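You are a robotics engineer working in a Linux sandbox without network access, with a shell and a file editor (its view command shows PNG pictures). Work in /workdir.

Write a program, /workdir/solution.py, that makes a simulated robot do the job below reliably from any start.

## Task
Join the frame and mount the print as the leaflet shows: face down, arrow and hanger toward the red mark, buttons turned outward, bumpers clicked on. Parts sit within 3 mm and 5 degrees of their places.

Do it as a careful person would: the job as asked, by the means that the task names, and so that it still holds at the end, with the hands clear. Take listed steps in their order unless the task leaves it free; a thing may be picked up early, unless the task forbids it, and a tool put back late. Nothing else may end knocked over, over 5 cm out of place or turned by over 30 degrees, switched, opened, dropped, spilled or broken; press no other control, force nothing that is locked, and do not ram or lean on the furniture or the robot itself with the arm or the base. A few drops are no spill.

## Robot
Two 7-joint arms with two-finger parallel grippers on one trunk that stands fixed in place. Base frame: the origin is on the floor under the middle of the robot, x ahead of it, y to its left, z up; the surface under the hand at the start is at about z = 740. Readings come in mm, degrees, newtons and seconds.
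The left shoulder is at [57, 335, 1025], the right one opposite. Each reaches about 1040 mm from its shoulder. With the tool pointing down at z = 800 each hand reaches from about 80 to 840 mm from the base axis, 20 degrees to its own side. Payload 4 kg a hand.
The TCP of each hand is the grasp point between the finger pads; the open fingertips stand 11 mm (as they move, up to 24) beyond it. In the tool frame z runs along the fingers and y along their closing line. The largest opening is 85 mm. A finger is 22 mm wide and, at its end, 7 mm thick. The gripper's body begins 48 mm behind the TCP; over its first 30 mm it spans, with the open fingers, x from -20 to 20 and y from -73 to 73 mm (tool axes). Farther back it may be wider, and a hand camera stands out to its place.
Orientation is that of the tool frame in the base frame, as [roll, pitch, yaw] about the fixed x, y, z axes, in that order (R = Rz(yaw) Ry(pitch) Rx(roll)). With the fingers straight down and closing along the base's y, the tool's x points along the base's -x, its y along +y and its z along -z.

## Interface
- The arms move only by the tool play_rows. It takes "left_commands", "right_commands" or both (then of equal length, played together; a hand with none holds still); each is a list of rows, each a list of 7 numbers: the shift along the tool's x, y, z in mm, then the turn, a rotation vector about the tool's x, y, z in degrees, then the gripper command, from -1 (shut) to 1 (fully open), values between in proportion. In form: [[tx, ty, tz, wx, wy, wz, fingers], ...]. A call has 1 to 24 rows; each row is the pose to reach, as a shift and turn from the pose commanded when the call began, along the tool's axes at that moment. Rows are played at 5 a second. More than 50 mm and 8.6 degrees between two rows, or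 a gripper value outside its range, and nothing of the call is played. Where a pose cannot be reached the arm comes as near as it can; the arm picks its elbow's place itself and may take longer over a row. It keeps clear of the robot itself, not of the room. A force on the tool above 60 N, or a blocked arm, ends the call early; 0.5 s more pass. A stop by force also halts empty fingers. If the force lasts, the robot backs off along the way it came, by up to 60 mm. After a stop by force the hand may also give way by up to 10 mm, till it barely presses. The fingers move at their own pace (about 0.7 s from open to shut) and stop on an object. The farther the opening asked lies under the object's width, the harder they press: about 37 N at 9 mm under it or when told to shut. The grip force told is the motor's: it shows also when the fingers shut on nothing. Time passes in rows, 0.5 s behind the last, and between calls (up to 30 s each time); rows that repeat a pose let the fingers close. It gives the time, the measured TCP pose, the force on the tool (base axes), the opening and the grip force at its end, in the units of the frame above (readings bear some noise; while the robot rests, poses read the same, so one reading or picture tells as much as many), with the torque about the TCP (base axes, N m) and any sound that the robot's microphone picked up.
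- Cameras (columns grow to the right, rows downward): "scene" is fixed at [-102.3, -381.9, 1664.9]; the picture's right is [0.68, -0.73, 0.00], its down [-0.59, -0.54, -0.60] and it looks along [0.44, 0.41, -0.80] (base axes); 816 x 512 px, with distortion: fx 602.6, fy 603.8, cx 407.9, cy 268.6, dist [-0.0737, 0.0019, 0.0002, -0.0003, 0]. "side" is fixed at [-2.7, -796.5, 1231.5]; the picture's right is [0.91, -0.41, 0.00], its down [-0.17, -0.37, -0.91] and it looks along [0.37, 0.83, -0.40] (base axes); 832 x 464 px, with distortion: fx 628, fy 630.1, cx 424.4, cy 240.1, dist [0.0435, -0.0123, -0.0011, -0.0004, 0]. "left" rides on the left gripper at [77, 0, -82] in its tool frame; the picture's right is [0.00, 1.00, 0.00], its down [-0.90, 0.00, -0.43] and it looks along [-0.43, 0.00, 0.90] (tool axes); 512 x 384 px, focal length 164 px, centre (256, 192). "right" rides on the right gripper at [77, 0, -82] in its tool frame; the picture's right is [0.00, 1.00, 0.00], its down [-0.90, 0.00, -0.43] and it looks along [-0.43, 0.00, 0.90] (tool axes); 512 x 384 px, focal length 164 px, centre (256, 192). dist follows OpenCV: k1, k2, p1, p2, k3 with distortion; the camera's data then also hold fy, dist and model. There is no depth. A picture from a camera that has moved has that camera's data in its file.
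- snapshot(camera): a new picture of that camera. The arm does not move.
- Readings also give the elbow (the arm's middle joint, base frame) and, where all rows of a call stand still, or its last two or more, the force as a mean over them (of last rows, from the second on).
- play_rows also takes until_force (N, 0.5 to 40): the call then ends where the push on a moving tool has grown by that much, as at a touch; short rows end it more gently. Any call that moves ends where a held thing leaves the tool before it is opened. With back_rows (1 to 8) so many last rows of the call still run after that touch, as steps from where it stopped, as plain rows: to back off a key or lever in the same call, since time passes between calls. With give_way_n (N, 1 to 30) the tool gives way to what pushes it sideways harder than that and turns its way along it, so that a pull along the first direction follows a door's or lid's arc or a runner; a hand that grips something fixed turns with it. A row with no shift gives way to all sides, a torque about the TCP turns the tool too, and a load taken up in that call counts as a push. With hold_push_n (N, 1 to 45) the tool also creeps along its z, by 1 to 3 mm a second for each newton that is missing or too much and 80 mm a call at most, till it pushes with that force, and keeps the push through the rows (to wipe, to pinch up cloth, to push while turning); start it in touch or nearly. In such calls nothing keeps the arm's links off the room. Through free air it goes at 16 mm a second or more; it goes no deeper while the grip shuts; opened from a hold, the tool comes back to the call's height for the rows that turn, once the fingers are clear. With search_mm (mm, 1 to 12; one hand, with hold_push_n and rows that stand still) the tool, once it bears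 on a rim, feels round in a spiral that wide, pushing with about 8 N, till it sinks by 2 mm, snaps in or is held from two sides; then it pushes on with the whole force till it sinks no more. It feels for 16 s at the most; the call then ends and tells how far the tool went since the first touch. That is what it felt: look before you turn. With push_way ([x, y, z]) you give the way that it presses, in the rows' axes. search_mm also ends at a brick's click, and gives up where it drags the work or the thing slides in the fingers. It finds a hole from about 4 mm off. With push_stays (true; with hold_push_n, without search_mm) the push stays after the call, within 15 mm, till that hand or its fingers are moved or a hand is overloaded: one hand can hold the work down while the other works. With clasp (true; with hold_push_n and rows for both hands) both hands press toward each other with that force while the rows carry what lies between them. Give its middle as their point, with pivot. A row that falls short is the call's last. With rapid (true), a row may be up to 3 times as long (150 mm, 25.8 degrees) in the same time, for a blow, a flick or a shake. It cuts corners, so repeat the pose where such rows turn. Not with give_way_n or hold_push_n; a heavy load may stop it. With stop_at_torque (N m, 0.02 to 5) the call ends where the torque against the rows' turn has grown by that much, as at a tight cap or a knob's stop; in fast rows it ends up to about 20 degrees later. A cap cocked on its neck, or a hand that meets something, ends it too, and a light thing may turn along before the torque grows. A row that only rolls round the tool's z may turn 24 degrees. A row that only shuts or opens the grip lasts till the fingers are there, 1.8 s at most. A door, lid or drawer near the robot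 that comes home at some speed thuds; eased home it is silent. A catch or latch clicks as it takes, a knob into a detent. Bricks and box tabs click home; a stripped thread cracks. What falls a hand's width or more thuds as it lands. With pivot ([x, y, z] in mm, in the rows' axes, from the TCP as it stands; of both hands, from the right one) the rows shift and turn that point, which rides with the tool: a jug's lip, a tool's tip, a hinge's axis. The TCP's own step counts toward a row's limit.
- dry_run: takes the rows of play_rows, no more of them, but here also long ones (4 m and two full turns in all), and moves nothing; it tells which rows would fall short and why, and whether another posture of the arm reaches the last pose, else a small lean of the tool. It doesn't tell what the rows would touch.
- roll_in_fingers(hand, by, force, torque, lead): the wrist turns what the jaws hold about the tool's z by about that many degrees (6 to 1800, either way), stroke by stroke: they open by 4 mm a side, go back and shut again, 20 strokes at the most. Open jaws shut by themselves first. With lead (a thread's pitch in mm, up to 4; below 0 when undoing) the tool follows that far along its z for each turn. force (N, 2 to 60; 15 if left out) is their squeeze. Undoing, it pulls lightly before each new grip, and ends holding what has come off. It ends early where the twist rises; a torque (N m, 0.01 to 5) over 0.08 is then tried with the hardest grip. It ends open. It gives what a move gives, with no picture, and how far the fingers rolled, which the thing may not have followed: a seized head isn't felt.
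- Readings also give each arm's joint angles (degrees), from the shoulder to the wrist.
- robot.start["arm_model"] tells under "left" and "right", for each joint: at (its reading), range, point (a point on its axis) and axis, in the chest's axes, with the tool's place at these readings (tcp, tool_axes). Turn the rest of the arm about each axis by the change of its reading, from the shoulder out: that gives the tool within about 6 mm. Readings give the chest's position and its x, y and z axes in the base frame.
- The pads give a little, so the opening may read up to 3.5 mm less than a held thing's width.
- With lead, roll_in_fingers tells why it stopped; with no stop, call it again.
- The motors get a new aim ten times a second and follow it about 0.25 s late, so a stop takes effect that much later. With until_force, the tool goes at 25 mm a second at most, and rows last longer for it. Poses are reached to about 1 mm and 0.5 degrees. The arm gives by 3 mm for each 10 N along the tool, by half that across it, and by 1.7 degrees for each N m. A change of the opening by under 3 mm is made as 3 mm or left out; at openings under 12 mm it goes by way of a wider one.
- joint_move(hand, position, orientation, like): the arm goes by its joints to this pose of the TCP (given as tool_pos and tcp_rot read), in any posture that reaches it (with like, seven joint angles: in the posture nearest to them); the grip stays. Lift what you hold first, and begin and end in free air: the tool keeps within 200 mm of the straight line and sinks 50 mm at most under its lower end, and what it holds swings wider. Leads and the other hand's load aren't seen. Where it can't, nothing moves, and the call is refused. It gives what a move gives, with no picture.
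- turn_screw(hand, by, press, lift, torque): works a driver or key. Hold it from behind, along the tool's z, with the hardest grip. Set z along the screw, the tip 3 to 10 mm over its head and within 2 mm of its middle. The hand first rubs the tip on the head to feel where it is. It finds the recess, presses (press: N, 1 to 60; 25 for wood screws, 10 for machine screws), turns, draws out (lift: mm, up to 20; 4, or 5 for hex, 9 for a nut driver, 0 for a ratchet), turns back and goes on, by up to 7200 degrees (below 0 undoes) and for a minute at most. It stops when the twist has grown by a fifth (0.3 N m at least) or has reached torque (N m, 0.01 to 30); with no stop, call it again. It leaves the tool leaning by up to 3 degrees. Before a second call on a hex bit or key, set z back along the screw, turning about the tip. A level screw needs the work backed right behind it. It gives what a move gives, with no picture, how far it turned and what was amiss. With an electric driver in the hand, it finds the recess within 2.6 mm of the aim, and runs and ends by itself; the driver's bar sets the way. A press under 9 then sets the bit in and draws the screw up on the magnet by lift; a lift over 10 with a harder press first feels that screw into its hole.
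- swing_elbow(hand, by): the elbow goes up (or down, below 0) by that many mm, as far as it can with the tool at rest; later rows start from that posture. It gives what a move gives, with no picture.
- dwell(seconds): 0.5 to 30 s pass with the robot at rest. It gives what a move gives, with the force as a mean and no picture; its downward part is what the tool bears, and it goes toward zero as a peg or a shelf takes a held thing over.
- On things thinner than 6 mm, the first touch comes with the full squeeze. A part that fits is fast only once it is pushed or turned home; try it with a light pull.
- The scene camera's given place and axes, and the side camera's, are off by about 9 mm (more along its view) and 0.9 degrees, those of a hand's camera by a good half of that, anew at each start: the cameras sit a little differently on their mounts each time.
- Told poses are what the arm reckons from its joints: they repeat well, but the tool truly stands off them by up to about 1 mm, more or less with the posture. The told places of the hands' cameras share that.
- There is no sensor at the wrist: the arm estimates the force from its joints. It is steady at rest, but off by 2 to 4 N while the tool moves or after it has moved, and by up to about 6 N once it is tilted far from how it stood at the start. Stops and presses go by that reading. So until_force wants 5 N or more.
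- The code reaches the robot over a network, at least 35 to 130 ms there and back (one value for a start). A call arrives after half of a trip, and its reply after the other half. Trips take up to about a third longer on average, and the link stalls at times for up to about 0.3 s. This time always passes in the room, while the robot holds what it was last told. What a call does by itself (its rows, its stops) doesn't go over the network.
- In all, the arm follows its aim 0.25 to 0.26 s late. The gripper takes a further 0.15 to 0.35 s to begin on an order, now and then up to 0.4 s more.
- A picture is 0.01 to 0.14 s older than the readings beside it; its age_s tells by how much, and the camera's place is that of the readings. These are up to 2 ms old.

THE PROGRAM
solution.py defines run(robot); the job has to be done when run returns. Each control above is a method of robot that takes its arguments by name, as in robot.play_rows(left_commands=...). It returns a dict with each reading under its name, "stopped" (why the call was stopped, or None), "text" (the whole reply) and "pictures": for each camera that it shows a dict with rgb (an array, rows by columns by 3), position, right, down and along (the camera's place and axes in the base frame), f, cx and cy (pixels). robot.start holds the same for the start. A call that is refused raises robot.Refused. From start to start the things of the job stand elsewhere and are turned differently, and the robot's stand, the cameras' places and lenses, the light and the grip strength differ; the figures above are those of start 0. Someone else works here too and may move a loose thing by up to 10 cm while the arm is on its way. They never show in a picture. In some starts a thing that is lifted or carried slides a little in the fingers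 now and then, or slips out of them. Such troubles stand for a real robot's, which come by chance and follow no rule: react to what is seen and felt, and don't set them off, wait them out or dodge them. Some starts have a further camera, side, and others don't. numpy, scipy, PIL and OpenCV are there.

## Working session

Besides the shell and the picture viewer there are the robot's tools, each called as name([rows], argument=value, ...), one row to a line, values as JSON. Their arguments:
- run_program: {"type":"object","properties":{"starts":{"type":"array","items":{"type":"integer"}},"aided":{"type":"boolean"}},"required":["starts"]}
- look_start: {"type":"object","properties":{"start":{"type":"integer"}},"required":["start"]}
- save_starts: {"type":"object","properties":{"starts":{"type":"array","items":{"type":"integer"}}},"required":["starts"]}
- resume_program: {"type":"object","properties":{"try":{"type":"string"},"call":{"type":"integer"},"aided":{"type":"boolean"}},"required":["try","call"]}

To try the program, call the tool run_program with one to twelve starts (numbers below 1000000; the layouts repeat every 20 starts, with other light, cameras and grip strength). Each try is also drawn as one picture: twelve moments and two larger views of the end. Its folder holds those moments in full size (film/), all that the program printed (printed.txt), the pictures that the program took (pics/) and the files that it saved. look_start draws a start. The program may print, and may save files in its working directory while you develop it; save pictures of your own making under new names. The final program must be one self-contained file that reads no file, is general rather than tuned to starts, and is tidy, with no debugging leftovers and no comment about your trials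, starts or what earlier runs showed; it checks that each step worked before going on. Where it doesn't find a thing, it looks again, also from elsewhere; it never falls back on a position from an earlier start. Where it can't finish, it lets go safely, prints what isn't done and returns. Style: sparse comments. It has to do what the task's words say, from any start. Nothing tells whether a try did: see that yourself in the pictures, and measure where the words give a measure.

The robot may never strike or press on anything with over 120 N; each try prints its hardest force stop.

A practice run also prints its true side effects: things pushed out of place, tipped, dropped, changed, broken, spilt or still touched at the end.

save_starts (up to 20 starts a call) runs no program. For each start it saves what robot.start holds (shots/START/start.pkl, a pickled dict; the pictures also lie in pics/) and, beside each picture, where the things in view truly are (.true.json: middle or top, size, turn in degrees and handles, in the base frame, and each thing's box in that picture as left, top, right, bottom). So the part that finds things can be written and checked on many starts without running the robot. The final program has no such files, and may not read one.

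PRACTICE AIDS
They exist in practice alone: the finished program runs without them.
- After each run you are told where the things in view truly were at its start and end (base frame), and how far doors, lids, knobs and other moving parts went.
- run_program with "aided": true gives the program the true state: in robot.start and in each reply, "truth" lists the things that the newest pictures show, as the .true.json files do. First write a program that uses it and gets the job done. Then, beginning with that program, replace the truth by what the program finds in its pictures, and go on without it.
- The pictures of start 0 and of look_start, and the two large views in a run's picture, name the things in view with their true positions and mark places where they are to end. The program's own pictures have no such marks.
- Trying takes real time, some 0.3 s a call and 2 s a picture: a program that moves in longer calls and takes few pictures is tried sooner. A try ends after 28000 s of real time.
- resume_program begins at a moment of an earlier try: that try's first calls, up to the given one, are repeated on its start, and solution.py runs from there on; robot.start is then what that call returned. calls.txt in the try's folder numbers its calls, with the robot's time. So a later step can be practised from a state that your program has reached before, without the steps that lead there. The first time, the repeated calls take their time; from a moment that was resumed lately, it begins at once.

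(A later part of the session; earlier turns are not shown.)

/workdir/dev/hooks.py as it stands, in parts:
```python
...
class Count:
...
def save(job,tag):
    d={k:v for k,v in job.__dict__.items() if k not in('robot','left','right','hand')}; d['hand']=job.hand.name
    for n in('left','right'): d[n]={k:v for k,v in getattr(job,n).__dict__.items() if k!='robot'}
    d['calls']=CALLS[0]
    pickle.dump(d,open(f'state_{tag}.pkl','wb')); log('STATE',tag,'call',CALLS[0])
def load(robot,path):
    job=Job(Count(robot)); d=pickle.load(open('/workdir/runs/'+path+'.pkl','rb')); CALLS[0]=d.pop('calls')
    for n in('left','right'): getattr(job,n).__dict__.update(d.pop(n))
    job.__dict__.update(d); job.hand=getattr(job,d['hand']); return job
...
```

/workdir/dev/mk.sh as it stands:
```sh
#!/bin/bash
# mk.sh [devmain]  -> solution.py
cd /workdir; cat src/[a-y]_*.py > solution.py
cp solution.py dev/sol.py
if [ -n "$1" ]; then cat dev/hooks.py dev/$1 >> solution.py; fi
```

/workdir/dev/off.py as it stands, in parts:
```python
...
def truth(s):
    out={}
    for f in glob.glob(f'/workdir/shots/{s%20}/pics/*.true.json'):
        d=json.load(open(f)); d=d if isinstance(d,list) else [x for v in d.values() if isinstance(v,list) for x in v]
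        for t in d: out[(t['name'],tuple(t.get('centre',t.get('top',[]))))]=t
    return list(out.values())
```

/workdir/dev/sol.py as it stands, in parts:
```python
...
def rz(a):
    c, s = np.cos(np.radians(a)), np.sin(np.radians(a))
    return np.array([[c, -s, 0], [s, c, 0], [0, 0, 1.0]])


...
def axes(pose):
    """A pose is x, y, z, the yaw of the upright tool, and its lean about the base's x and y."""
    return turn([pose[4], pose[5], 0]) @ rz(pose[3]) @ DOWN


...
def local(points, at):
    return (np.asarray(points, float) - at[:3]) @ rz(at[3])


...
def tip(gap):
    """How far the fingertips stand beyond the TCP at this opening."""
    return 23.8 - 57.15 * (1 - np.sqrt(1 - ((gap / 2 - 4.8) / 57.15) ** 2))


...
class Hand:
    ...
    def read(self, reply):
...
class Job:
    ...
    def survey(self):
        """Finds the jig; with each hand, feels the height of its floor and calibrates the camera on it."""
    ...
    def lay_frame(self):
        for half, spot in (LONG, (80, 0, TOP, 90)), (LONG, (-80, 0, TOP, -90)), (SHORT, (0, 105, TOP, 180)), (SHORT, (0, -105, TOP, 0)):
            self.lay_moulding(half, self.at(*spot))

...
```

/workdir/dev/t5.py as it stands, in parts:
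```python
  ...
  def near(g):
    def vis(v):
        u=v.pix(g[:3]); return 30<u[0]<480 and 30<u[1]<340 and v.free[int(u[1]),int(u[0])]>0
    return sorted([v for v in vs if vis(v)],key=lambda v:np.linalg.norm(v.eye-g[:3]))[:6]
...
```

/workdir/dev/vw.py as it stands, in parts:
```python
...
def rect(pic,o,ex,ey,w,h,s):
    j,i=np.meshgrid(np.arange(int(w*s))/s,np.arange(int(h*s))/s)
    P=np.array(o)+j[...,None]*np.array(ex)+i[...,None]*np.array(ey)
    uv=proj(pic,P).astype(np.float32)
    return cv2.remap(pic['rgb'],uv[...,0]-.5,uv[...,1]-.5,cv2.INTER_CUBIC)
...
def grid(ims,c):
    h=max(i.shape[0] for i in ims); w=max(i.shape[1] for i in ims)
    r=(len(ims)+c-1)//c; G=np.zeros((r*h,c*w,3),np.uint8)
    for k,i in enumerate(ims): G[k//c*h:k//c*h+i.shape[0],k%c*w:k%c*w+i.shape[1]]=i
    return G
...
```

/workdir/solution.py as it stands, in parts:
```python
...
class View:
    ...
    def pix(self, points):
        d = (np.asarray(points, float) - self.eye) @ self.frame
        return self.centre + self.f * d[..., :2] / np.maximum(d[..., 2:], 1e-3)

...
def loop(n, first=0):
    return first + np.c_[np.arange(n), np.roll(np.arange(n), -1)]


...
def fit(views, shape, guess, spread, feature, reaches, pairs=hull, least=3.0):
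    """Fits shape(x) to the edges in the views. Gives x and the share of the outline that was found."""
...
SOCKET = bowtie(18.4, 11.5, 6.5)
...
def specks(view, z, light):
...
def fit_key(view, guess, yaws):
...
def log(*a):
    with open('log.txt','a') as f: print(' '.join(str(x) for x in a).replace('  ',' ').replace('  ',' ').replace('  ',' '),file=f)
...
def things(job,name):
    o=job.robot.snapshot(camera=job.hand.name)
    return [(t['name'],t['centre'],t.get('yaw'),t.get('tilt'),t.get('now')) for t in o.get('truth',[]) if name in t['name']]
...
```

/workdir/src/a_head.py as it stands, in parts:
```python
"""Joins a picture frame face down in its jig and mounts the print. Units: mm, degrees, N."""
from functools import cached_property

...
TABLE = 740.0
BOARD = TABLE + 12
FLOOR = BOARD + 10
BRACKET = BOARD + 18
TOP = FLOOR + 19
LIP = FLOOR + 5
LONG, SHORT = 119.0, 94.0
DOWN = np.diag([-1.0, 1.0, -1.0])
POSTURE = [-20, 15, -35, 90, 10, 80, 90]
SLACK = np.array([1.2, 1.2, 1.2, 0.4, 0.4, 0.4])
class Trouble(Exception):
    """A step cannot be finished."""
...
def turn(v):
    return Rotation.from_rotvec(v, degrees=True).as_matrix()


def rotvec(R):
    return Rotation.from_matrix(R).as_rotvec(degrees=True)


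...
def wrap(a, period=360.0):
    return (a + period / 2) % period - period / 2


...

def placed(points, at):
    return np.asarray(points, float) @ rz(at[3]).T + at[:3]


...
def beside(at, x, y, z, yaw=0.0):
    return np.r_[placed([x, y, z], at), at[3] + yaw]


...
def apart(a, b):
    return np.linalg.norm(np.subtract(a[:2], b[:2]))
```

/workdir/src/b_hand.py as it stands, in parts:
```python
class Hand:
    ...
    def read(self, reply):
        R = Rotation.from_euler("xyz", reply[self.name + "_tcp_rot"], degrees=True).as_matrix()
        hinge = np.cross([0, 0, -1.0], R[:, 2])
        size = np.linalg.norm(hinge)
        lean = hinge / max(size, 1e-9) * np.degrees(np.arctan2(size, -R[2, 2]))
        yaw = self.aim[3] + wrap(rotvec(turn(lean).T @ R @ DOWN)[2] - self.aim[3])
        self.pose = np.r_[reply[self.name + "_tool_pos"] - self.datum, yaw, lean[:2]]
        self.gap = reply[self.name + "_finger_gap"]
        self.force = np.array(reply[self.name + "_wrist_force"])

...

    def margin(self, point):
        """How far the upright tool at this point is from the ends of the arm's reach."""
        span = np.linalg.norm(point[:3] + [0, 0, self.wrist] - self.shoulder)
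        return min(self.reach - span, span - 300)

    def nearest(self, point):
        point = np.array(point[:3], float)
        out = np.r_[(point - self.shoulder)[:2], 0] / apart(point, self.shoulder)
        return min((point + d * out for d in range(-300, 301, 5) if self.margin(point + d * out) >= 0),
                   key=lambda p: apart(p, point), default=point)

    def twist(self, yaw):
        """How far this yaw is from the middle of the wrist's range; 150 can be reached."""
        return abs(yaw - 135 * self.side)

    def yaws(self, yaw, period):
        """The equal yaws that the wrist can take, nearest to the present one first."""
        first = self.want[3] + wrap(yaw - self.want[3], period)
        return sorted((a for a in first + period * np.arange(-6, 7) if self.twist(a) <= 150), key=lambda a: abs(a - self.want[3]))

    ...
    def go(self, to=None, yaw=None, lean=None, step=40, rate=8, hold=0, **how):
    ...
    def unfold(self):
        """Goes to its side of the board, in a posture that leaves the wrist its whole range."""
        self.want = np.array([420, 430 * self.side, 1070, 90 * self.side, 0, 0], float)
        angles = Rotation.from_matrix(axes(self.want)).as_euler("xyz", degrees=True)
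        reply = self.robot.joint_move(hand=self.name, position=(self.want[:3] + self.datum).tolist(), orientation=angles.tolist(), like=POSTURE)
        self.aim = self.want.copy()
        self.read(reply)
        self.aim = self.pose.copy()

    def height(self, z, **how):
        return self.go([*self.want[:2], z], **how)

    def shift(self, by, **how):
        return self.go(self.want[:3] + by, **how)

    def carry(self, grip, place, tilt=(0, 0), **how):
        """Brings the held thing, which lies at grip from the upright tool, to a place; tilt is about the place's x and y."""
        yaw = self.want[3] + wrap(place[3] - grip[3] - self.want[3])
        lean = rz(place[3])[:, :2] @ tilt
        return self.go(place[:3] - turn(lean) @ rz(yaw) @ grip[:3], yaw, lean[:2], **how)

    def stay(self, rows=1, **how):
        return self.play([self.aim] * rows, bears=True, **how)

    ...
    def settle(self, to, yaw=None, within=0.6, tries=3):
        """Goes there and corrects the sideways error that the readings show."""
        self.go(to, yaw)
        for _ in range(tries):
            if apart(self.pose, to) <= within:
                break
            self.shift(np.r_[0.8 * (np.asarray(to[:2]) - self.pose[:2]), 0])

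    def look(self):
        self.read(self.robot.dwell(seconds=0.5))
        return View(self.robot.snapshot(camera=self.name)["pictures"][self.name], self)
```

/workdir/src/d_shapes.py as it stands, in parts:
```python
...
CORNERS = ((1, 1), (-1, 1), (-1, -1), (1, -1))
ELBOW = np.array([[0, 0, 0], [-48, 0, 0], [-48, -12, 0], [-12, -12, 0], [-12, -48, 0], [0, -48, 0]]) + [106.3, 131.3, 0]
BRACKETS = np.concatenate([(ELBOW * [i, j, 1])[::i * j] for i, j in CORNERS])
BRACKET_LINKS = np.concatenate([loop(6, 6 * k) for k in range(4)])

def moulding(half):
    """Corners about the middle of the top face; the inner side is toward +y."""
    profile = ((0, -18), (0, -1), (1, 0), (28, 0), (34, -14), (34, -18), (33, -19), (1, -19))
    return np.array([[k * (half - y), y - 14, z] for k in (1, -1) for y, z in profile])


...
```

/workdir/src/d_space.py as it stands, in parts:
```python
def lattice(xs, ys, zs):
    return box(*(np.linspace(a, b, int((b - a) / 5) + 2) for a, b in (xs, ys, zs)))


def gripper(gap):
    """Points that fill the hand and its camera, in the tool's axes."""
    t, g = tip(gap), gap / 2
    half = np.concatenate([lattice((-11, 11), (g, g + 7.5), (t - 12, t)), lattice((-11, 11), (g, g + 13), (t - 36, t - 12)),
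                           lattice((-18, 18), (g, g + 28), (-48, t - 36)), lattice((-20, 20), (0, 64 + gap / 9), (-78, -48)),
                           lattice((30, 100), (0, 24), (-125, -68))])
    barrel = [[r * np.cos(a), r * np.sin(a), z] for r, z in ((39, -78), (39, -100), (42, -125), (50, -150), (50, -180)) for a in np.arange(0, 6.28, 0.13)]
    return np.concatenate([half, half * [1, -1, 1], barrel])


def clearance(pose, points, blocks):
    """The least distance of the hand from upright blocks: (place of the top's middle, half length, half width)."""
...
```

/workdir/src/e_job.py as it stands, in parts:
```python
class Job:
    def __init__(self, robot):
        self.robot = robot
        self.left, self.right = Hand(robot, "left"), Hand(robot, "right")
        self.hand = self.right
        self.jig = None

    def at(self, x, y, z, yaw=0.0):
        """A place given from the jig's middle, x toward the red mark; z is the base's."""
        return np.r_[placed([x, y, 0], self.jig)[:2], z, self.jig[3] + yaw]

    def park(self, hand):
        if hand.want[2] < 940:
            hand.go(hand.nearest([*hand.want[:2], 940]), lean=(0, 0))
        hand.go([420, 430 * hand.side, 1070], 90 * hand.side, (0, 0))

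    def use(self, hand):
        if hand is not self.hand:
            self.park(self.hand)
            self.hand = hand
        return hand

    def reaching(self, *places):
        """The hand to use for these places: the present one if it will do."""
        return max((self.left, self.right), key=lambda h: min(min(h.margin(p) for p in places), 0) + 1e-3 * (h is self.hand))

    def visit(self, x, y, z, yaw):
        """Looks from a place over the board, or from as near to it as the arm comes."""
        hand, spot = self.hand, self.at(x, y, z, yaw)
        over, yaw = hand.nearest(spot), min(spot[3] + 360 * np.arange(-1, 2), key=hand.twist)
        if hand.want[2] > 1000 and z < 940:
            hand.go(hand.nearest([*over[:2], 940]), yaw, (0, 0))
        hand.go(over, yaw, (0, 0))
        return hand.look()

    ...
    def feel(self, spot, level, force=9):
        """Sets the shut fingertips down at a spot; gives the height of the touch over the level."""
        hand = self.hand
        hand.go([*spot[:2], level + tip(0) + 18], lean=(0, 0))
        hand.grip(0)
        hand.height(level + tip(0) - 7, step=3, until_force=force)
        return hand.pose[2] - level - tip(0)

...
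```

View /workdir/view/a.png

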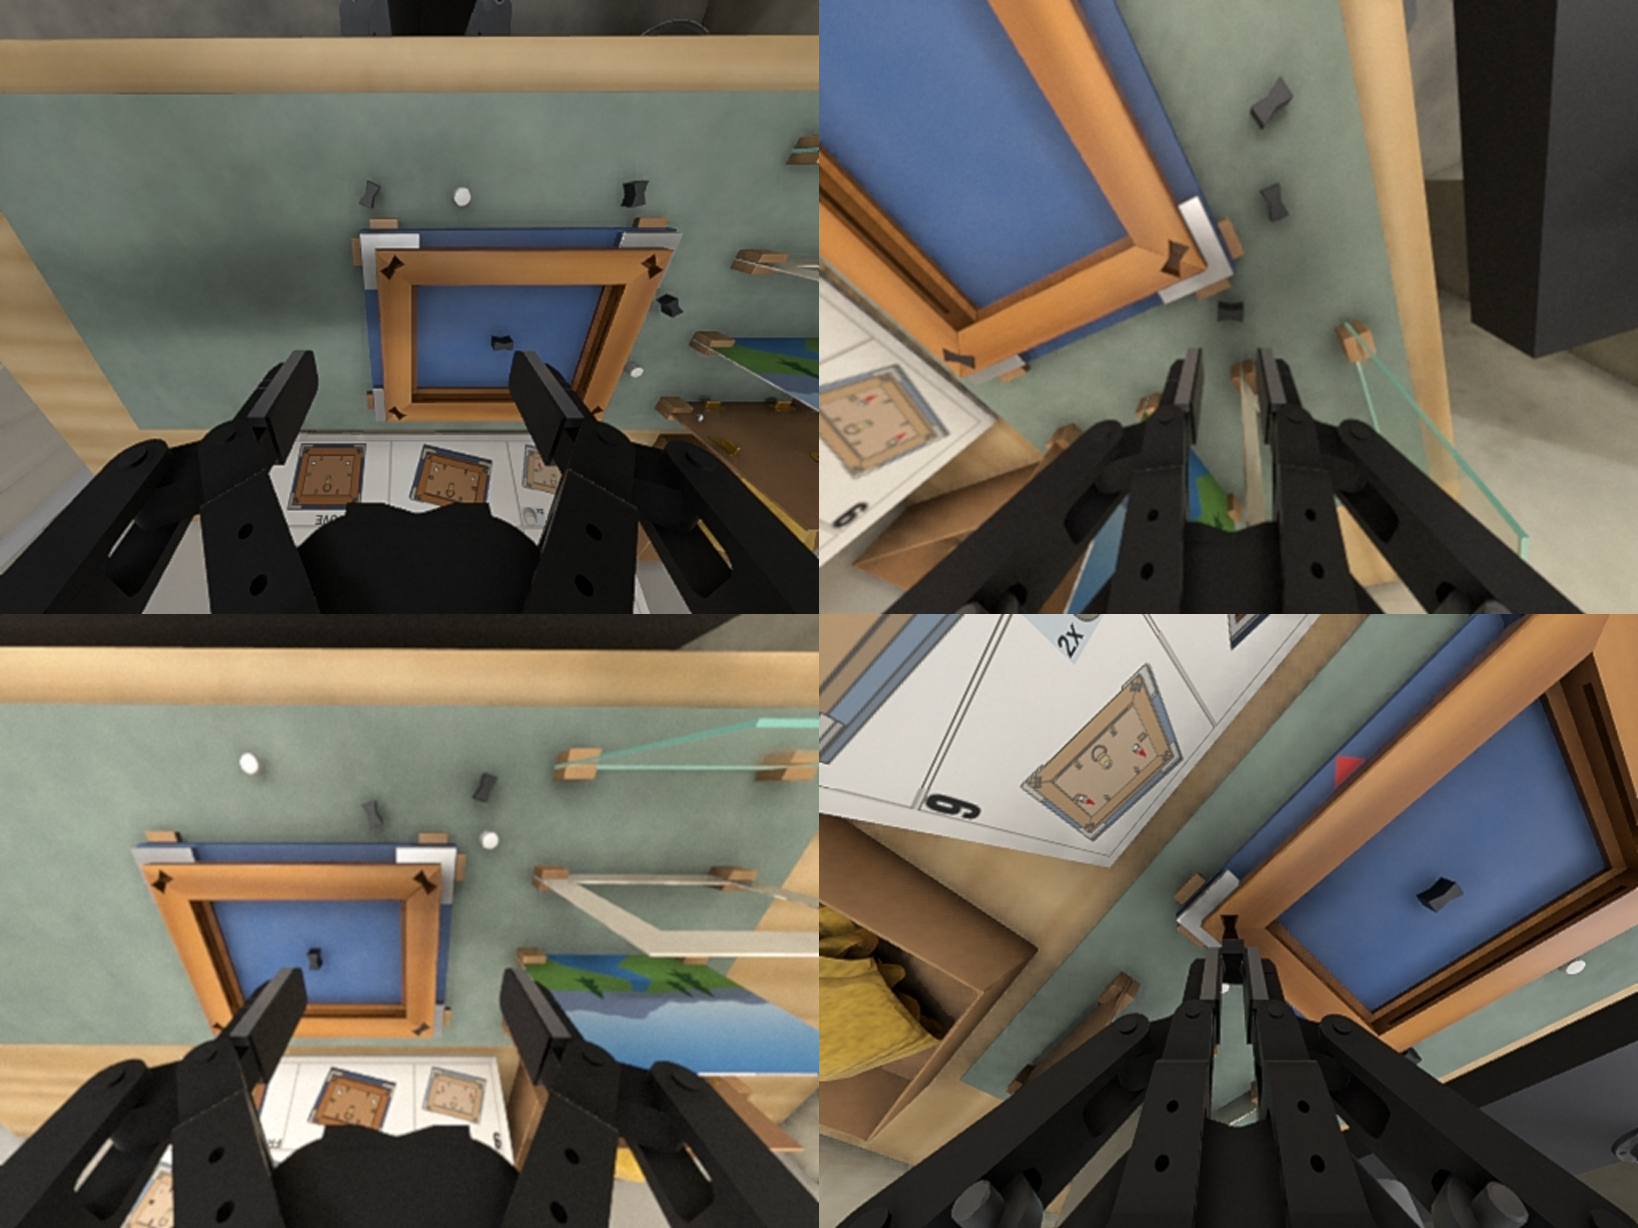

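```bash
cd /workdir/dev; grep -A6 '^key ' ../runs/019_start8/log.txt | grep TOUCH | cut -c1-120; ls ../runs/019_start8/film; cat > /tmp/a.py <<'E'
import sys; sys.path.insert(0,'/workdir/dev')
from off import *
ims=[]
for s,cam,h in ((2,'side','right'),(6,'side','left'),(6,'scene','left'),(9,'side','left')):
    st=pickle.load(open(f'../shots/{s}/start.pkl','rb')); pic=st['pictures'][cam]; p=np.array(st[h+'_tool_pos'])
    d=p-pic['position']; d[2]=0; d/=np.linalg.norm(d); ex=np.array([d[1],-d[0],0])
    im=vw.rect(pic,p-ex*130+[0,0,260],ex,[0,0,-1],260,300,2).copy()
    for z in (0,48,84,150): cv2.line(im,(0,(260-z)*2),(60,(260-z)*2),(255,0,0),1)
    for x in (-50,0,50): cv2.line(im,((130+x)*2,0),((130+x)*2,600),(0,255,255),1)
    ims.append(im)
vw.save('a',vw.grid(ims,4))
E
python3 /tmp/a.py
```

```text
#207 l [376.05 308.15 782.3 63.35 0. 0. ] err [ 0.37 0.03 16. 0.05 -0.04 -0.09] gap 26.0 F [-0.7 -1. 1.1] T [ 0.11 0. -0
#224 l [376.47 308.56 782.3 63.86 0. 0. ] err [ 1.14 0.02 15.2 0.14 0.36 -0.18] gap 25.5 F [ 0. -1.9 2.2] T [ 0.08 0.04 
#239 l [376.19 307.81 782.3 64.03 0. 0. ] err [ 0.13 0.67 16. -0.23 0.04 0.09] gap 26.5 F [-0.4 0. 0.2] T [ 0.05 0.04 -0
#253 l [376.29 308.57 782.3 63.65 0. 0. ] err [ 0.43 1.01 16. 0.15 0.09 -0.04] gap 26.0 F [-0.7 0.1 1.7] T [-0.03 0.02 -
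#267 l [376.11 308.73 782.3 63.8 0. 0. ] err [ 0.01 0.85 15.7 -0.1 0. -0.22] gap 26.5 F [-0.4 -1.3 0.2] T [ 0.26 -0.01 -
#282 l [375.74 309.39 782.3 63.12 0. 0. ] err [ 0.48 -0.41 16. -0.02 -0.05 -0.09] gap 26.0 F [-0.9 -0.9 0.1] T [ 0.18 -0
#299 l [376.59 308.76 782.3 63.48 0. 0. ] err [ 0.53 0.82 16. -0.18 0.18 -0.09] gap 26.0 F [-1.2 -0.9 -1.7] T [ 0. -0.14
#313 l [376.1 308.68 782.3 64.18 0. 0. ] err [ 0.32 0.3 15.6 -0.18 0.27 -0.13] gap 26.0 F [-1.8 -0.6 1.4] T [ 0.13 -0.17
00_0s.png
01_26s.png
02_52s.png
03_72s.png
04_95s.png
05_123s.png
06_156s.png
07_200s.png
08_250s.png
09_296s.png
10_366s.png
11_451s.png
```

View /workdir/view/a.png

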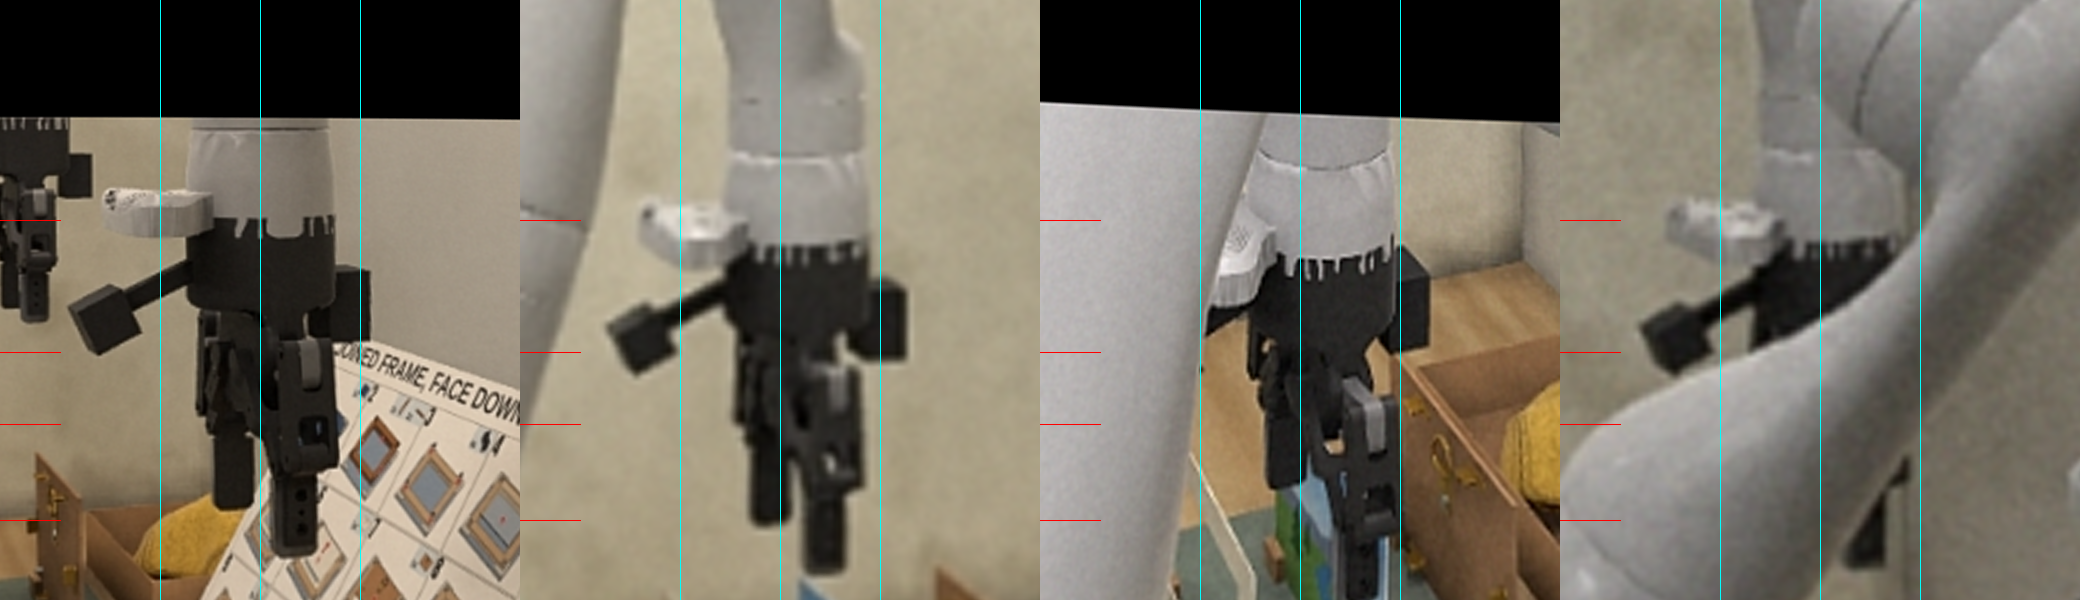

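```bash
cd /workdir; python3 - <<'E'
p='src/d_space.py'; s=open(p).read()
s=s.replace("lattice((30, 100), (0, 24), (-125, -68))])","lattice((30, 100), (0, 24), (-125, -68)), lattice((-64, -30), (0, 20), (-125, -83)),\n                           lattice((30, 90), (0, 48), (-168, -135))])")
open(p,'w').write(s)
E
dev/mk.sh; cd dev; cat > /tmp/a.py <<'E'
import sys; sys.path.insert(0,'/workdir/dev')
from off import *
for s in range(20):
    class Rb: start=pickle.load(open(f'../shots/{s}/start.pkl','rb'))
    job=Job(Rb); T=truth(s)
    a=[t for t in T if t['name']=='acrylic sheet'][0]['centre']; job.jig=np.array([a[0]+165,a[1]-295,770,0.])
    blocks=job.blocks()
    for t in T:
        if 'key' in t['name'] or 'bumper' in t['name']:
            key=np.r_[t['centre'][:2],758.5,t['yaw']]
            def best(skews,pitches,quads):
                out=[]
                for q in quads:
                  w,l=((11,18),(18,11))[q%2] if 'key' in t['name'] else (14,0)
                  for sk in skews:
                    for pt in pitches:
                        yaw=key[3]+90*q+sk; lean=rz(yaw)[:,1]*pt
                        pose=np.r_[0,0,0,yaw,lean[:2]]; pose[:3]=key[:3]-axes(pose)[:,2]*tip(w)
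                        out.append((round(clearance(pose,gripper(w+8+l*abs(np.sin(np.radians(sk)))),blocks),1),q,sk,pt))
                return max(out)
            b=best([0],[0],(0,2) if 'key' in t['name'] else np.arange(0,4,.25))
            if b[0]<5: print(s,t['name'],local(key[:3],job.jig)[:2],key[3],b,best([0],[0],range(4)),best([0],[0,12,-12,22,-22],range(4)),best([0,12,-12,24,-24],[0],range(4)))
E
python3 /tmp/a.py
```

```text
0 butterfly key [ 12. 159.] -117.0 (np.float64(2.7), 2, 0, 0) (np.float64(2.7), 3, 0, 0) (np.float64(4.3), 2, 0, -22) (np.float64(5.6), 2, -12, 0)
1 butterfly key [-113. -155.] 15.0 (np.float64(2.3), 2, 0, 0) (np.float64(6.1), 3, 0, 0) (np.float64(7.1), 3, 0, 22) (np.float64(13.5), 3, -24, 0)
3 butterfly key [-137.  158.] -43.0 (np.float64(-2.4), 2, 0, 0) (np.float64(-2.4), 2, 0, 0) (np.float64(15.3), 1, 0, -22) (np.float64(13.3), 2, 24, 0)
3 butterfly key [-128.  -57.] -70.0 (np.float64(0.3), 2, 0, 0) (np.float64(2.7), 3, 0, 0) (np.float64(3.7), 3, 0, 22) (np.float64(7.4), 3, -24, 0)
5 butterfly key [-43. 157.] 65.0 (np.float64(-0.2), 0, 0, 0) (np.float64(-0.2), 0, 0, 0) (np.float64(6.0), 0, 0, -12) (np.float64(12.6), 0, 24, 0)
5 butterfly key [ 93. 160.] 83.0 (np.float64(-3.7), 0, 0, 0) (np.float64(-3.7), 0, 0, 0) (np.float64(10.1), 0, 0, -22) (np.float64(4.4), 0, -24, 0)
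7 butterfly key [-129.   26.] -93.0 (np.float64(3.4), 2, 0, 0) (np.float64(8.9), 3, 0, 0) (np.float64(10.0), 3, 0, 22) (np.float64(8.9), 3, 0, 0)
8 butterfly key [-92. 158.] -27.0 (np.float64(-3.3), 2, 0, 0) (np.float64(-3.3), 2, 0, 0) (np.float64(3.3), 1, 0, -12) (np.float64(2.3), 2, -24, 0)
9 butterfly key [-131.   61.] 103.0 (np.float64(4.0), 2, 0, 0) (np.float64(7.7), 3, 0, 0) (np.float64(8.7), 3, 0, -22) (np.float64(11.6), 3, -12, 0)
9 butterfly key [-132.   -3.] -70.0 (np.float64(4.3), 2, 0, 0) (np.float64(6.7), 3, 0, 0) (np.float64(7.6), 3, 0, 22) (np.float64(11.4), 3, -24, 0)
10 butterfly key [-161.  158.] 91.0 (np.float64(-2.3), 2, 0, 0) (np.float64(-2.3), 2, 0, 0) (np.float64(22.9), 0, 0, -22) (np.float64(-0.7), 3, -24, 0)
10 butterfly key [ -47. -155.] 4.0 (np.float64(2.4), 2, 0, 0) (np.float64(9.6), 3, 0, 0) (np.float64(10.6), 3, 0, 22) (np.float64(9.6), 3, 0, 0)
11 butterfly key [   9. -155.] 38.0 (np.float64(1.8), 2, 0, 0) (np.float64(1.8), 2, 0, 0) (np.float64(2.5), 2, 0, 22) (np.float64(5.8), 3, -24, 0)
11 butterfly key [-138.  156.] -174.0 (np.float64(-3.8), 2, 0, 0) (np.float64(-3.6), 3, 0, 0) (np.float64(11.5), 2, 0, 12) (np.float64(15.3), 0, -24, 0)
12 wall bumper [-70. 155.] -63.0 (np.float64(1.3), np.float64(1.5), 0, 0) (np.float64(-3.2), 1, 0, 0) (np.float64(1.2), 2, 0, -12) (np.float64(0.9), 2, 12, 0)
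13 butterfly key [-36. 159.] -141.0 (np.float64(-3.7), 2, 0, 0) (np.float64(-3.7), 2, 0, 0) (np.float64(3.1), 3, 0, -12) (np.float64(3.1), 3, -24, 0)
15 butterfly key [-86. 159.] 0.0 (np.float64(-3.7), 2, 0, 0) (np.float64(-1.8), 3, 0, 0) (np.float64(10.7), 1, 0, -22) (np.float64(1.8), 1, 24, 0)
16 butterfly key [-157.  150.] 90.0 (np.float64(-2.4), 2, 0, 0) (np.float64(-2.4), 2, 0, 0) (np.float64(20.4), 0, 0, -22) (np.float64(6.1), 0, -24, 0)
18 wall bumper [ 68. 154.] 175.0 (np.float64(4.9), np.float64(3.25), 0, 0) (np.float64(-2.9), 3, 0, 0) (np.float64(7.3), 3, 0, -12) (np.float64(4.6), 3, 24, 0)
```

```bash
cd /workdir; python3 - <<'E'
p='src/a_head.py'; s=open(p).read()
s=s.replace('''def placed(points, at):''','''def angles(R, near):
    """The yaw and lean of these tool axes, with the yaw next to near."""
    hinge = np.cross([0, 0, -1.0], R[:, 2])
    size = np.linalg.norm(hinge)
    lean = hinge / max(size, 1e-9) * np.degrees(np.arctan2(size, -R[2, 2]))
    return near + wrap(rotvec(turn(lean).T @ R @ DOWN)[2] - near), lean[:2]


def placed(points, at):''')
open(p,'w').write(s)
p='src/b_hand.py'; s=open(p).read()
old=s[s.index("        hinge = np.cross"):s.index("        self.gap = reply")]
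s=s.replace(old,'''        self.pose = np.r_[reply[self.name + "_tool_pos"] - self.datum, *angles(R, self.aim[3])]
''')
old=s[s.index("    def margin("):s.index("    def nearest(")]
s=s.replace(old,'''    def margin(self, point, lean=(0, 0)):
        """How far the tool at this point is from the ends of the arm's reach."""
        span = np.linalg.norm(point[:3] + self.wrist * turn([*lean[:2], 0])[:, 2] - self.shoulder)
        return min(self.reach - span, span - 275)

''')
s=s.replace('''        angles = Rotation.from_matrix(axes(self.want)).as_euler("xyz", degrees=True)
''','''        euler = Rotation.from_matrix(axes(self.want)).as_euler("xyz", degrees=True)
''').replace("orientation=angles.tolist()","orientation=euler.tolist()")
s=s.replace('''    def stay(self''','''    def bring(self, point, to, R, **how):
        """Turns the tool to the axes R and takes a point, given in its axes, to a place."""
        return self.go(to[:3] - R @ point, *angles(R, self.want[3]), **how)

    def stay(self''')
open(p,'w').write(s)
p='src/e_job.py'; s=open(p).read()
s=s.replace("        self.jig = None\n","        self.jig = None\n        self.stack = FLOOR\n")
old=s[s.index("    def reaching("):s.index("    def visit(")]
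s=s.replace(old,'''    def reaching(self, *places):
        """The hand to use for these places: the present one if it will do."""
        return max((self.left, self.right), key=lambda h: min(min(h.margin(p) for p in places), 40) + 1e-3 * (h is self.hand))

''')
open(p,'w').write(s)
E
cat > src/f_keys.py <<'E'

    def sight_jig(self):
        """The board is loose, so the jig is looked up again."""
        self.hand.opening = 85
        view = self.visit(0, 20 * self.hand.side, 880, 90 * self.hand.side)
        jig, share = fit([view], lambda x: placed(BRACKETS, x), self.jig, [8, 8, 0, 1.5], pale, (10, 5, 2), BRACKET_BACKS)
        log('jig', jig - self.jig, share)
        if share < 0.5:
            raise Trouble("the jig was not found again")
        self.jig = jig
        return view

    def ground(self, point):
        """The height of the top under a point."""
        x, y, _ = local(point[:3], self.jig)
        for (a, b), level in ((66, 91), self.stack), ((SHORT, LONG), TOP), ((108, 133), FLOOR):
            if abs(x) < a and abs(y) < b:
                return level
        return BOARD if abs(x + 30) < 172 and abs(y) < 440 else TABLE

    def blocks(self):
        """What the hand has to keep clear of."""
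        out = []
        for k in 1, -1:
            out += [(self.at(77 * k, 0, TOP), 17, LONG), (self.at(0, 102 * k, TOP), SHORT, 17)]
        for i, j in CORNERS:
            out += [(self.at(82 * i, 125 * j, BRACKET), 24, 6), (self.at(100 * i, 107 * j, BRACKET), 6, 24)]
        for x in -165, -79, 6, 88:
            out += [(self.at(x, 295, BOARD + 130), 4, 90), (self.at(x, 216, BRACKET + 1), 9, 11)]
        return out + [(self.at(0, 0, FLOOR), 108, 133)]

    def sockets(self):
        return [self.at(81.1 * i, 106.1 * j, TOP, -45 * i * j) for i, j in CORNERS]

    def small_parts(self, view, light, rise):
        """Where grey specks stand on the tops; rise is their height over these."""
        for speck in specks(view, BOARD + rise, light):
            for level in TOP, self.stack, FLOOR, BOARD, TABLE:
                point = view.ground(view.pix(speck), level + rise)
                if self.ground(point) == level:
                    yield point
                    break

    def loose_keys(self, view):
        found = [fit_key(view, p, range(0, 180, 30)) for p in self.small_parts(view, False, 6.5)
                 if min(apart(p, s) for s in self.sockets()) > 14]
        log('keys', [np.r_[p, s] for p, s in found if s > .4])
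        return [p for p, score in found if score > 0.62]

    def search(self, find, count, good):
        """Looks round the jig till a good part is seen, or as many as are left."""
        seen = []
        for spot in ((-20, -70, 905, 0), (-20, 70, 905, 0), (0, 0, 905, 90 * self.hand.side), (0, 70, 905, 270), (0, -90, 905, 90),
                     (-90, 0, 905, 0), (60, 0, 905, 180), (0, -250, 905, 90), (-60, 280, 960, 0)):
            self.hand.opening = 85
            for part in find(self.visit(*spot)):
                if all(apart(part, p) > 8 for p in seen):
                    seen.append(part)
            if len(seen) >= count or any(map(good, seen)):
                break
        return seen

    def plan_pinch(self, hand, part, sides):
        """The tool's pose and opening for a small part; sides are (yaw, width, length, penalty). Skew and lean find room."""
        plans = [(penalty + abs(skew) / 24 + abs(pitch) / 20 + 2 * bool(skew or pitch) + hand.twist(yaw) / 200, yaw + skew, pitch, width,
                  width + 8 + length * abs(np.sin(np.radians(skew))))
                 for side, width, length, penalty in sides for yaw in hand.yaws(side, 360)
                 for skew in ((0, 12, -12, 24, -24) if length else (0,)) for pitch in (0, 12, -12, 22, -22) if hand.twist(yaw + skew) <= 150]
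        blocks, best = self.blocks(), (np.inf, None, None)
        for penalty, yaw, pitch, width, opening in sorted(plans):
            pose = np.r_[0, 0, 0, yaw, rz(yaw)[:2, 1] * pitch]
            pose[:3] = part[:3] - tip(width) * axes(pose)[:, 2]
            if penalty < best[0] and hand.margin(pose, pose[4:]) > 0:
                room = clearance(pose, gripper(opening), blocks)
                best = min(best, (penalty + 4 * max(3 - room, 0) + 0.5 * max(6 - room, 0), pose, opening), key=lambda t: t[0])
        return best

    def pinch(self, part, pose, opening, refit, widths):
        """Looks at the part from close by and lifts it; gives the place of its foot from the tool, or None."""
        hand = self.hand
        hand.opening = opening
        hand.go(hand.nearest([*pose[:2], 905]), pose[3], pose[4:])
        hand.go(pose[:3] + [0, 0, 60])
        seen, score = refit(hand.look(), part)
        log('pinch', pose, opening, 'seen', seen, seen - part, score)
        if score < 0.5 or apart(seen, part) > 5:
            return None
        pose = pose + np.r_[seen - part, 0, 0]
        hand.settle(pose[:3] + [0, 0, 18], pose[3])
        held = not hand.height(pose[2], step=4, until_force=7) and widths[0] < hand.grip(0) < widths[1]
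        grip = np.r_[local([*seen[:2], self.ground(seen)], hand.pose), 0] * [1, 0, 1, 0]
        log('grip', grip, hand.gap)
        if not held:
            hand.grip(opening)
        hand.height(pose[2] + 50)
        return grip if held else None

    def put_down(self, grip, y):
        """Stands the held part inside the frame, with the tool leaning as it does."""
        hand = self.hand
        hand.go(hand.nearest([*hand.want[:2], 905]))
        over = self.at(0, y, self.stack)[:3] - rz(hand.want[3]) @ grip[:3]
        hand.go([*over[:2], 905])
        hand.height(over[2] + 20)
        hand.height(over[2] - 5, step=2, until_force=6)
        hand.grip(hand.gap + 12)
        hand.height(860)

    def take_key(self, hand, count):
        """Lifts a key, with this hand if it reaches one. Also tells whether it is held square on its long sides."""
        def plan(key):
            return self.plan_pinch(hand, key, [(key[3] + 90 * k, *((11, 18, 0), (18, 11, 2.5))[k % 2]) for k in range(4)])

        self.use(hand)
        keys = self.search(self.loose_keys, count, lambda p: p[2] > FLOOR or plan(p)[0] < 2)
        if not keys:
            raise Trouble("a key was not found")
        if all(plan(p)[1] is None for p in keys):
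            hand = self.use(self.left if hand is self.right else self.right)
        key = min(keys, key=lambda p: plan(p)[0] - 9 * (p[2] > FLOOR))
        _, pose, opening = plan(key)
        if pose is None:
            raise Trouble("a key is out of reach")
        grip = self.pinch(key, pose, opening, lambda view, p: fit_key(view, p, [p[3]]), (9, 20))
        return grip, abs(wrap(pose[3] - key[3], 180)) < 5 and not pose[4:].any() and hand.gap < 12.5

    def insert_key(self, grip, socket):
        """Dips one corner in, slides it into the socket's corner and stands the key up; tells whether it sank."""
        hand = self.hand
        socket[3] = hand.yaws(socket[3], 180)[0]
        hand.go(hand.nearest([*hand.want[:2], 905]))
        hand.go(hand.nearest(self.at(0, 0, 905)), socket[3])
        hand.carry(grip, beside(socket, 10, 0, 30))
        seen, share = fit([hand.look()], lambda x: placed(SOCKET, x), socket, [2, 2, 0, 0], lambda v: -v.rgb[..., 0], (4, 2, 2), loop(6))
        log('socket', seen - socket, share)
        if share < 0.5:
            return False
        socket[:2] = seen[:2]
        way = max(np.array(CORNERS) * [0.6, 0.8], key=lambda w: hand.margin(socket + [0, 0, 30, 0], rz(socket[3])[:, :2] @ [-12 * w[1], 12 * w[0]]))

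        def put(along, z, tilt, **how):
            hand.carry(grip, beside(socket, *(along * way), z), (-tilt * way[1], tilt * way[0]), **how)
            log(way, local(hand.pose[:3] + turn([*hand.pose[4:], 0]) @ rz(hand.pose[3]) @ grip[:3], socket), hand.force)
        put(-2.8, 6, 12)
        put(-2.8, -2.3, 12, step=2, bears=True)
        put(2.8, -2.3, 12, step=1.5, bears=True)
        put(2.2, -3.5, 0, rate=2, bears=True)
        put(0.3, -7.5, 0, step=2, bears=True)
        return hand.pose[2] + grip[2] < TOP - 4

    def press(self, spot, level):
        """Presses down with the shut fingertips; gives the height over the level at which they stay."""
        hand = self.hand
        hand.height(max(hand.want[2], level + tip(0) + 25))
        log('stands', self.feel(spot, level, 6))
        hand.stay(8, hold_push_n=40)
        rise = hand.pose[2] - level - tip(0)
        log('pressed', rise, hand.force)
        hand.height(level + tip(0) + 45)
        return rise

    def set_key(self, socket, count):
        hand = self.reaching(socket + [0, 0, 50, 0])
        for attempt in range(8):
            try:
                grip, square = self.take_key(hand, count)
                if grip is None:
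                    continue
                if square and self.hand is hand and self.insert_key(grip, socket):
                    hand.grip(hand.gap + 10)
                    if self.press(socket, TOP) < 1.5:
                        return
                    break
                self.put_down(grip, (0, 35, -35)[attempt % 3])
            except Lost:
                self.hand.grip(30)
                self.hand.height(860)
        raise Trouble("a key did not go into its socket")

    def join_frame(self):
        self.sight_jig()
        for done, socket in enumerate(sorted(self.sockets(), key=lambda s: self.right.margin(s))):
            self.set_key(socket, 4 - done)
E
cat > src/g_sheets.py <<'E'

    def level_tool(self, roll, pitch, bank=0):
        """The tool points along the jig's y, down by pitch; at roll 0 its camera is on top, at 90 toward the red mark."""
        return rz(self.jig[3]) @ turn([0, bank, 0]) @ turn([90 - pitch, 0, 0]) @ rz(-90 - roll) @ DOWN

    def take_edge(self, x, y, z):
        """The right hand takes a standing sheet by its near edge, which is at this place."""
        hand, R, end = self.right, self.level_tool(0, 0), np.array([0, 0, tip(2) - BITE])
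        hand.opening = 26
        hand.bring(end, self.at(x, y - 45, z + 60), R)
        hand.bring(end, self.at(x, y - 30, z), R)
        blocked = hand.bring(end, self.at(x, y, z), R, step=5, until_force=7)
        log('edge', blocked, hand.grip(0))

    def lay_sheet(self, thick):
        """The far edge goes in first, corner ahead; the lower finger then lets the near edge down like a shoehorn."""
        hand, level = self.right, max(self.stack, LIP)
        corner = np.array([27, 0, tip(2) - BITE + 180])

        def put(x, y, z, bank, **how):
            R = self.level_tool(90, 25, bank)
            hand.bring(corner, self.at(x, y, z + thick / 2), R, **how)
            log('put', local(hand.pose[:3] + axes(hand.pose) @ corner, self.jig) + [0, 0, BRACKET], hand.force)
        put(59, 80, TOP + 40, 10)
        put(59, 80, TOP + 8, 10)
        log(things(self, self.watch))
        put(59, 80, level + 3, 10, step=3, bears=True)
        put(68.5, 80, level + 3, 10, step=2, bears=True)
        put(68, 80, level + 3, 0, rate=2, bears=True)
        put(66, 88, level + 1, 0, step=2, bears=True)
        put(65.5, 88, level - 1.5, 0, step=2, bears=True)
        log(things(self, self.watch))
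        hand.grip(40)
        log(things(self, self.watch))
        down = -np.sign(axes(hand.want)[2, 1])
        for pitch, slope, depth in (32, 14, 12), (42, 9.5, 12), (60, 7.5, 11), (75, 6.5, 10):
            edge = self.at(38, 88 - 180 * np.cos(np.radians(slope)), LIP + 180 * np.sin(np.radians(slope)) + 1)
            hand.bring([0, 20 * down, tip(40) - depth], edge, self.level_tool(90, pitch), step=5, rate=4, bears=True)
            log(things(self, self.watch))
        for y, z in (-93, 2), (-93, -1), (-89, -1):
            hand.bring([0, 20 * down, tip(40)], self.at(38, y, TOP + z), self.level_tool(90, 90), step=1.5, rate=4, bears=True)
        log(things(self, self.watch))
        hand.height(850)
        self.stack = level + thick

    def mount_sheet(self, x, thick, name):
        self.watch = name
        hand = self.use(self.right)
        z = BOARD + 103
        hand.go(self.at(0, 0, 930), self.jig[3] - 90)
        if name == 'print':
            left = self.left
            left.opening = 26
            left.go(self.at(x, 295, 960), self.jig[3] + 90, (0, 0))
            left.height(BOARD + 130 + tip(2) + 15)
            left.height(BOARD + 130 + tip(2) - 20, step=5, until_force=7)
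            log('top', left.grip(0))
            left.shift([0, 0, 140])
            left.go(yaw=self.jig[3] + 270)
            log(things(self, self.watch))
            z += 140
        self.take_edge(x, 205, z)
        if name == 'print':
            left.grip(30)
            left.shift([0, 0, 60])
            self.park(left)
        log(things(self, self.watch))
        hand.height(max(z, 905), step=15)
        hand.go(self.at(x, -30, 930))
        hand.bring(np.zeros(3), self.at(38, -80, 930), self.level_tool(90, 15))
        self.lay_sheet(thick)
E
python3 - <<'E'
p='/workdir/src/a_head.py'; s=open(p).read()
s=s.replace("LONG, SHORT = 119.0, 94.0\n","LONG, SHORT = 119.0, 94.0\nBITE = 14.0\n"); open(p,'w').write(s)
p='/workdir/src/d_shapes.py'; s=open(p).read()
s=s.replace("\n\n\ndef moulding(half)","\nBRACKET_BACKS = BRACKET_LINKS[np.isclose(np.abs(BRACKETS[BRACKET_LINKS]), ELBOW[0]).all(2).any(1)]\n\n\ndef moulding(half)",1); open(p,'w').write(s)
p='/workdir/src/d_space.py'; s=open(p).read()
s=s.replace("def gripper(gap):","@cache\ndef gripper(gap):"); open(p,'w').write(s)
p='/workdir/src/a_head.py'; s=open(p).read()
s=s.replace("import cached_property","import cache, cached_property"); open(p,'w').write(s)
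E
cat > dev/s1.py <<'E'
def run(robot):
    job=load(robot,'019_start6/state_keys'); job.stack=FLOOR
    job.use(job.right); job.sight_jig()
    for x,t,n in (-165,2,'acrylic'),(-79,2,'mount'),(6,1,'print'),(92,3,'back'):
        job.mount_sheet(x,t,n); save(job,n)
        job.sight_jig()
E
dev/mk.sh s1.py; python3 -c "
import solution as s; print(s.BRACKET_BACKS)"; grep STATE runs/019_start6/log.txt runs/019_start4/log.txt; python3 - <<'E'
import sys; sys.path.insert(0,'/workdir/dev')
import os; os.chdir('/workdir/dev')
from off import *
for t in truth(6):
    if 'button' in t['name']: print(t)
E
```

```text
[[ 0  1]
 [ 5  0]
 [10 11]
 [11  6]
 [12 13]
 [17 12]
 [22 23]
 [23 18]]
runs/019_start6/log.txt:STATE survey call 49
runs/019_start6/log.txt:STATE mould call 159
runs/019_start6/log.txt:STATE keys call 315
runs/019_start4/log.txt:STATE survey call 49
runs/019_start4/log.txt:STATE mould call 161
runs/019_start4/log.txt:STATE keys call 428
{'name': 'buttoned back', 'centre': [557.0, 245.0, 817.0], 'size': [180.0, 130.0, 10.0], 'yaw': -90.0, 'tilt': 91, 'foot_top_z': [752.0, 882.0], 'box': [310, 231, 433, 278]}
```

```bash
cd /workdir; cat > dev/s1.py <<'E'
def run(robot):
    if robot.start['time_s']>1:
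        job=load(robot,'019_start6/state_keys'); job.stack=FLOOR
    else:
        job=Job(Count(robot)); job.survey(); save(job,'survey')
        job.lay_frame(); save(job,'mould')
        job.join_frame(); save(job,'keys')
    job.use(job.right); job.sight_jig()
    for x,t,n in (-165,2,'acrylic'),(-79,2,'mount'),(6,1,'print'),(92,3,'back'):
        job.mount_sheet(x,t,n); save(job,n)
        job.sight_jig()
E
dev/mk.sh s1.py
```

```text
(no output)
```

resume_program(try="019_start6", call=315, aided=true)

```text
start 6: the program ran to its end; ended at 646 s after 159 calls; force stops 0; side effects: none; picture: runs/020_start6/film.png
truly, at the start (base frame, mm): long moulding middle [565.0, -350.0, 761.0], turned -90.0 degrees; long moulding middle [405.0, -350.0, 761.0], turned -90.0 degrees; short moulding middle [487.0, -448.0, 761.0], turned 89.0 degrees; short moulding middle [281.0, -281.0, 761.0], turned 102.0 degrees; butterfly key middle [310.0, 96.0, 758.0], turned -23.0 degrees; butterfly key middle [324.0, 26.0, 758.0], turned -63.0 degrees; butterfly key middle [333.0, -62.0, 758.0], turned 3.0 degrees; butterfly key middle [589.0, -207.0, 758.0], turned -127.0 degrees; acrylic sheet middle [302.0, 245.0, 817.0], turned -90.0 degrees; large window mount middle [388.0, 245.0, 817.0], turned -90.0 degrees; river print middle [473.0, 245.0, 817.0], turned 90.0 degrees; buttoned back middle [557.0, 245.0, 817.0], turned -90.0 degrees; wall bumper middle [339.0, -117.0, 757.0], turned 174.0 degrees; wall bumper middle [302.0, -8.0, 757.0], turned 0.0 degrees; joining jig middle [467.0, -50.0, 761.0], turned -90.0 degrees; joining board middle [437.0, -50.0, 755.0], turned -90.0 degrees
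truly, at the end (base frame, mm): long moulding middle [545.0, -50.0, 771.0], turned 90.0 degrees; long moulding middle [390.0, -50.0, 771.0], turned -90.0 degrees; short moulding middle [468.0, 53.0, 771.0], turned -180.0 degrees; short moulding middle [468.0, -151.0, 771.0], turned 0.0 degrees; butterfly key middle [549.0, -155.0, 775.0], turned 45.0 degrees; butterfly key middle [387.0, -156.0, 775.0], turned -45.0 degrees; butterfly key middle [549.0, 57.0, 775.0], turned -45.0 degrees; butterfly key middle [386.0, 56.0, 775.0], turned -135.0 degrees; acrylic sheet middle [467.0, -48.0, 768.0], turned -90.0 degrees; large window mount middle [466.0, -48.0, 770.0], turned -90.0 degrees; river print middle [466.0, -48.0, 771.0], turned -90.0 degrees; buttoned back middle [466.0, -48.0, 776.0], turned -90.0 degrees; wall bumper middle [339.0, -117.0, 757.0], turned 174.0 degrees; wall bumper middle [302.0, -8.0, 757.0], turned 0.0 degrees; right frame button middle [465.0, -127.0, 779.0], turned to 0.0 degrees (shut 90.0, open 0.0); upper right frame button middle [520.0, -90.0, 779.0], turned to 0.0 degrees (shut 90.0, open 0.0)
truly, parts that move: upper left frame button turns from 90 (shut) to 0 (open) degrees: -0 at the start, -0 to -0 on the way, -0 at the end; left frame button turns from 90 (shut) to 0 (open) degrees: 0 at the start, 0 to 0 on the way, 0 at the end; upper right frame button turns from 90 (shut) to 0 (open) degrees: -0 at the start, -0 to -0 on the way, 0 at the end; right frame button turns from 90 (shut) to 0 (open) degrees: 0 at the start, 0 to 0 on the way, 0 at the end
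```

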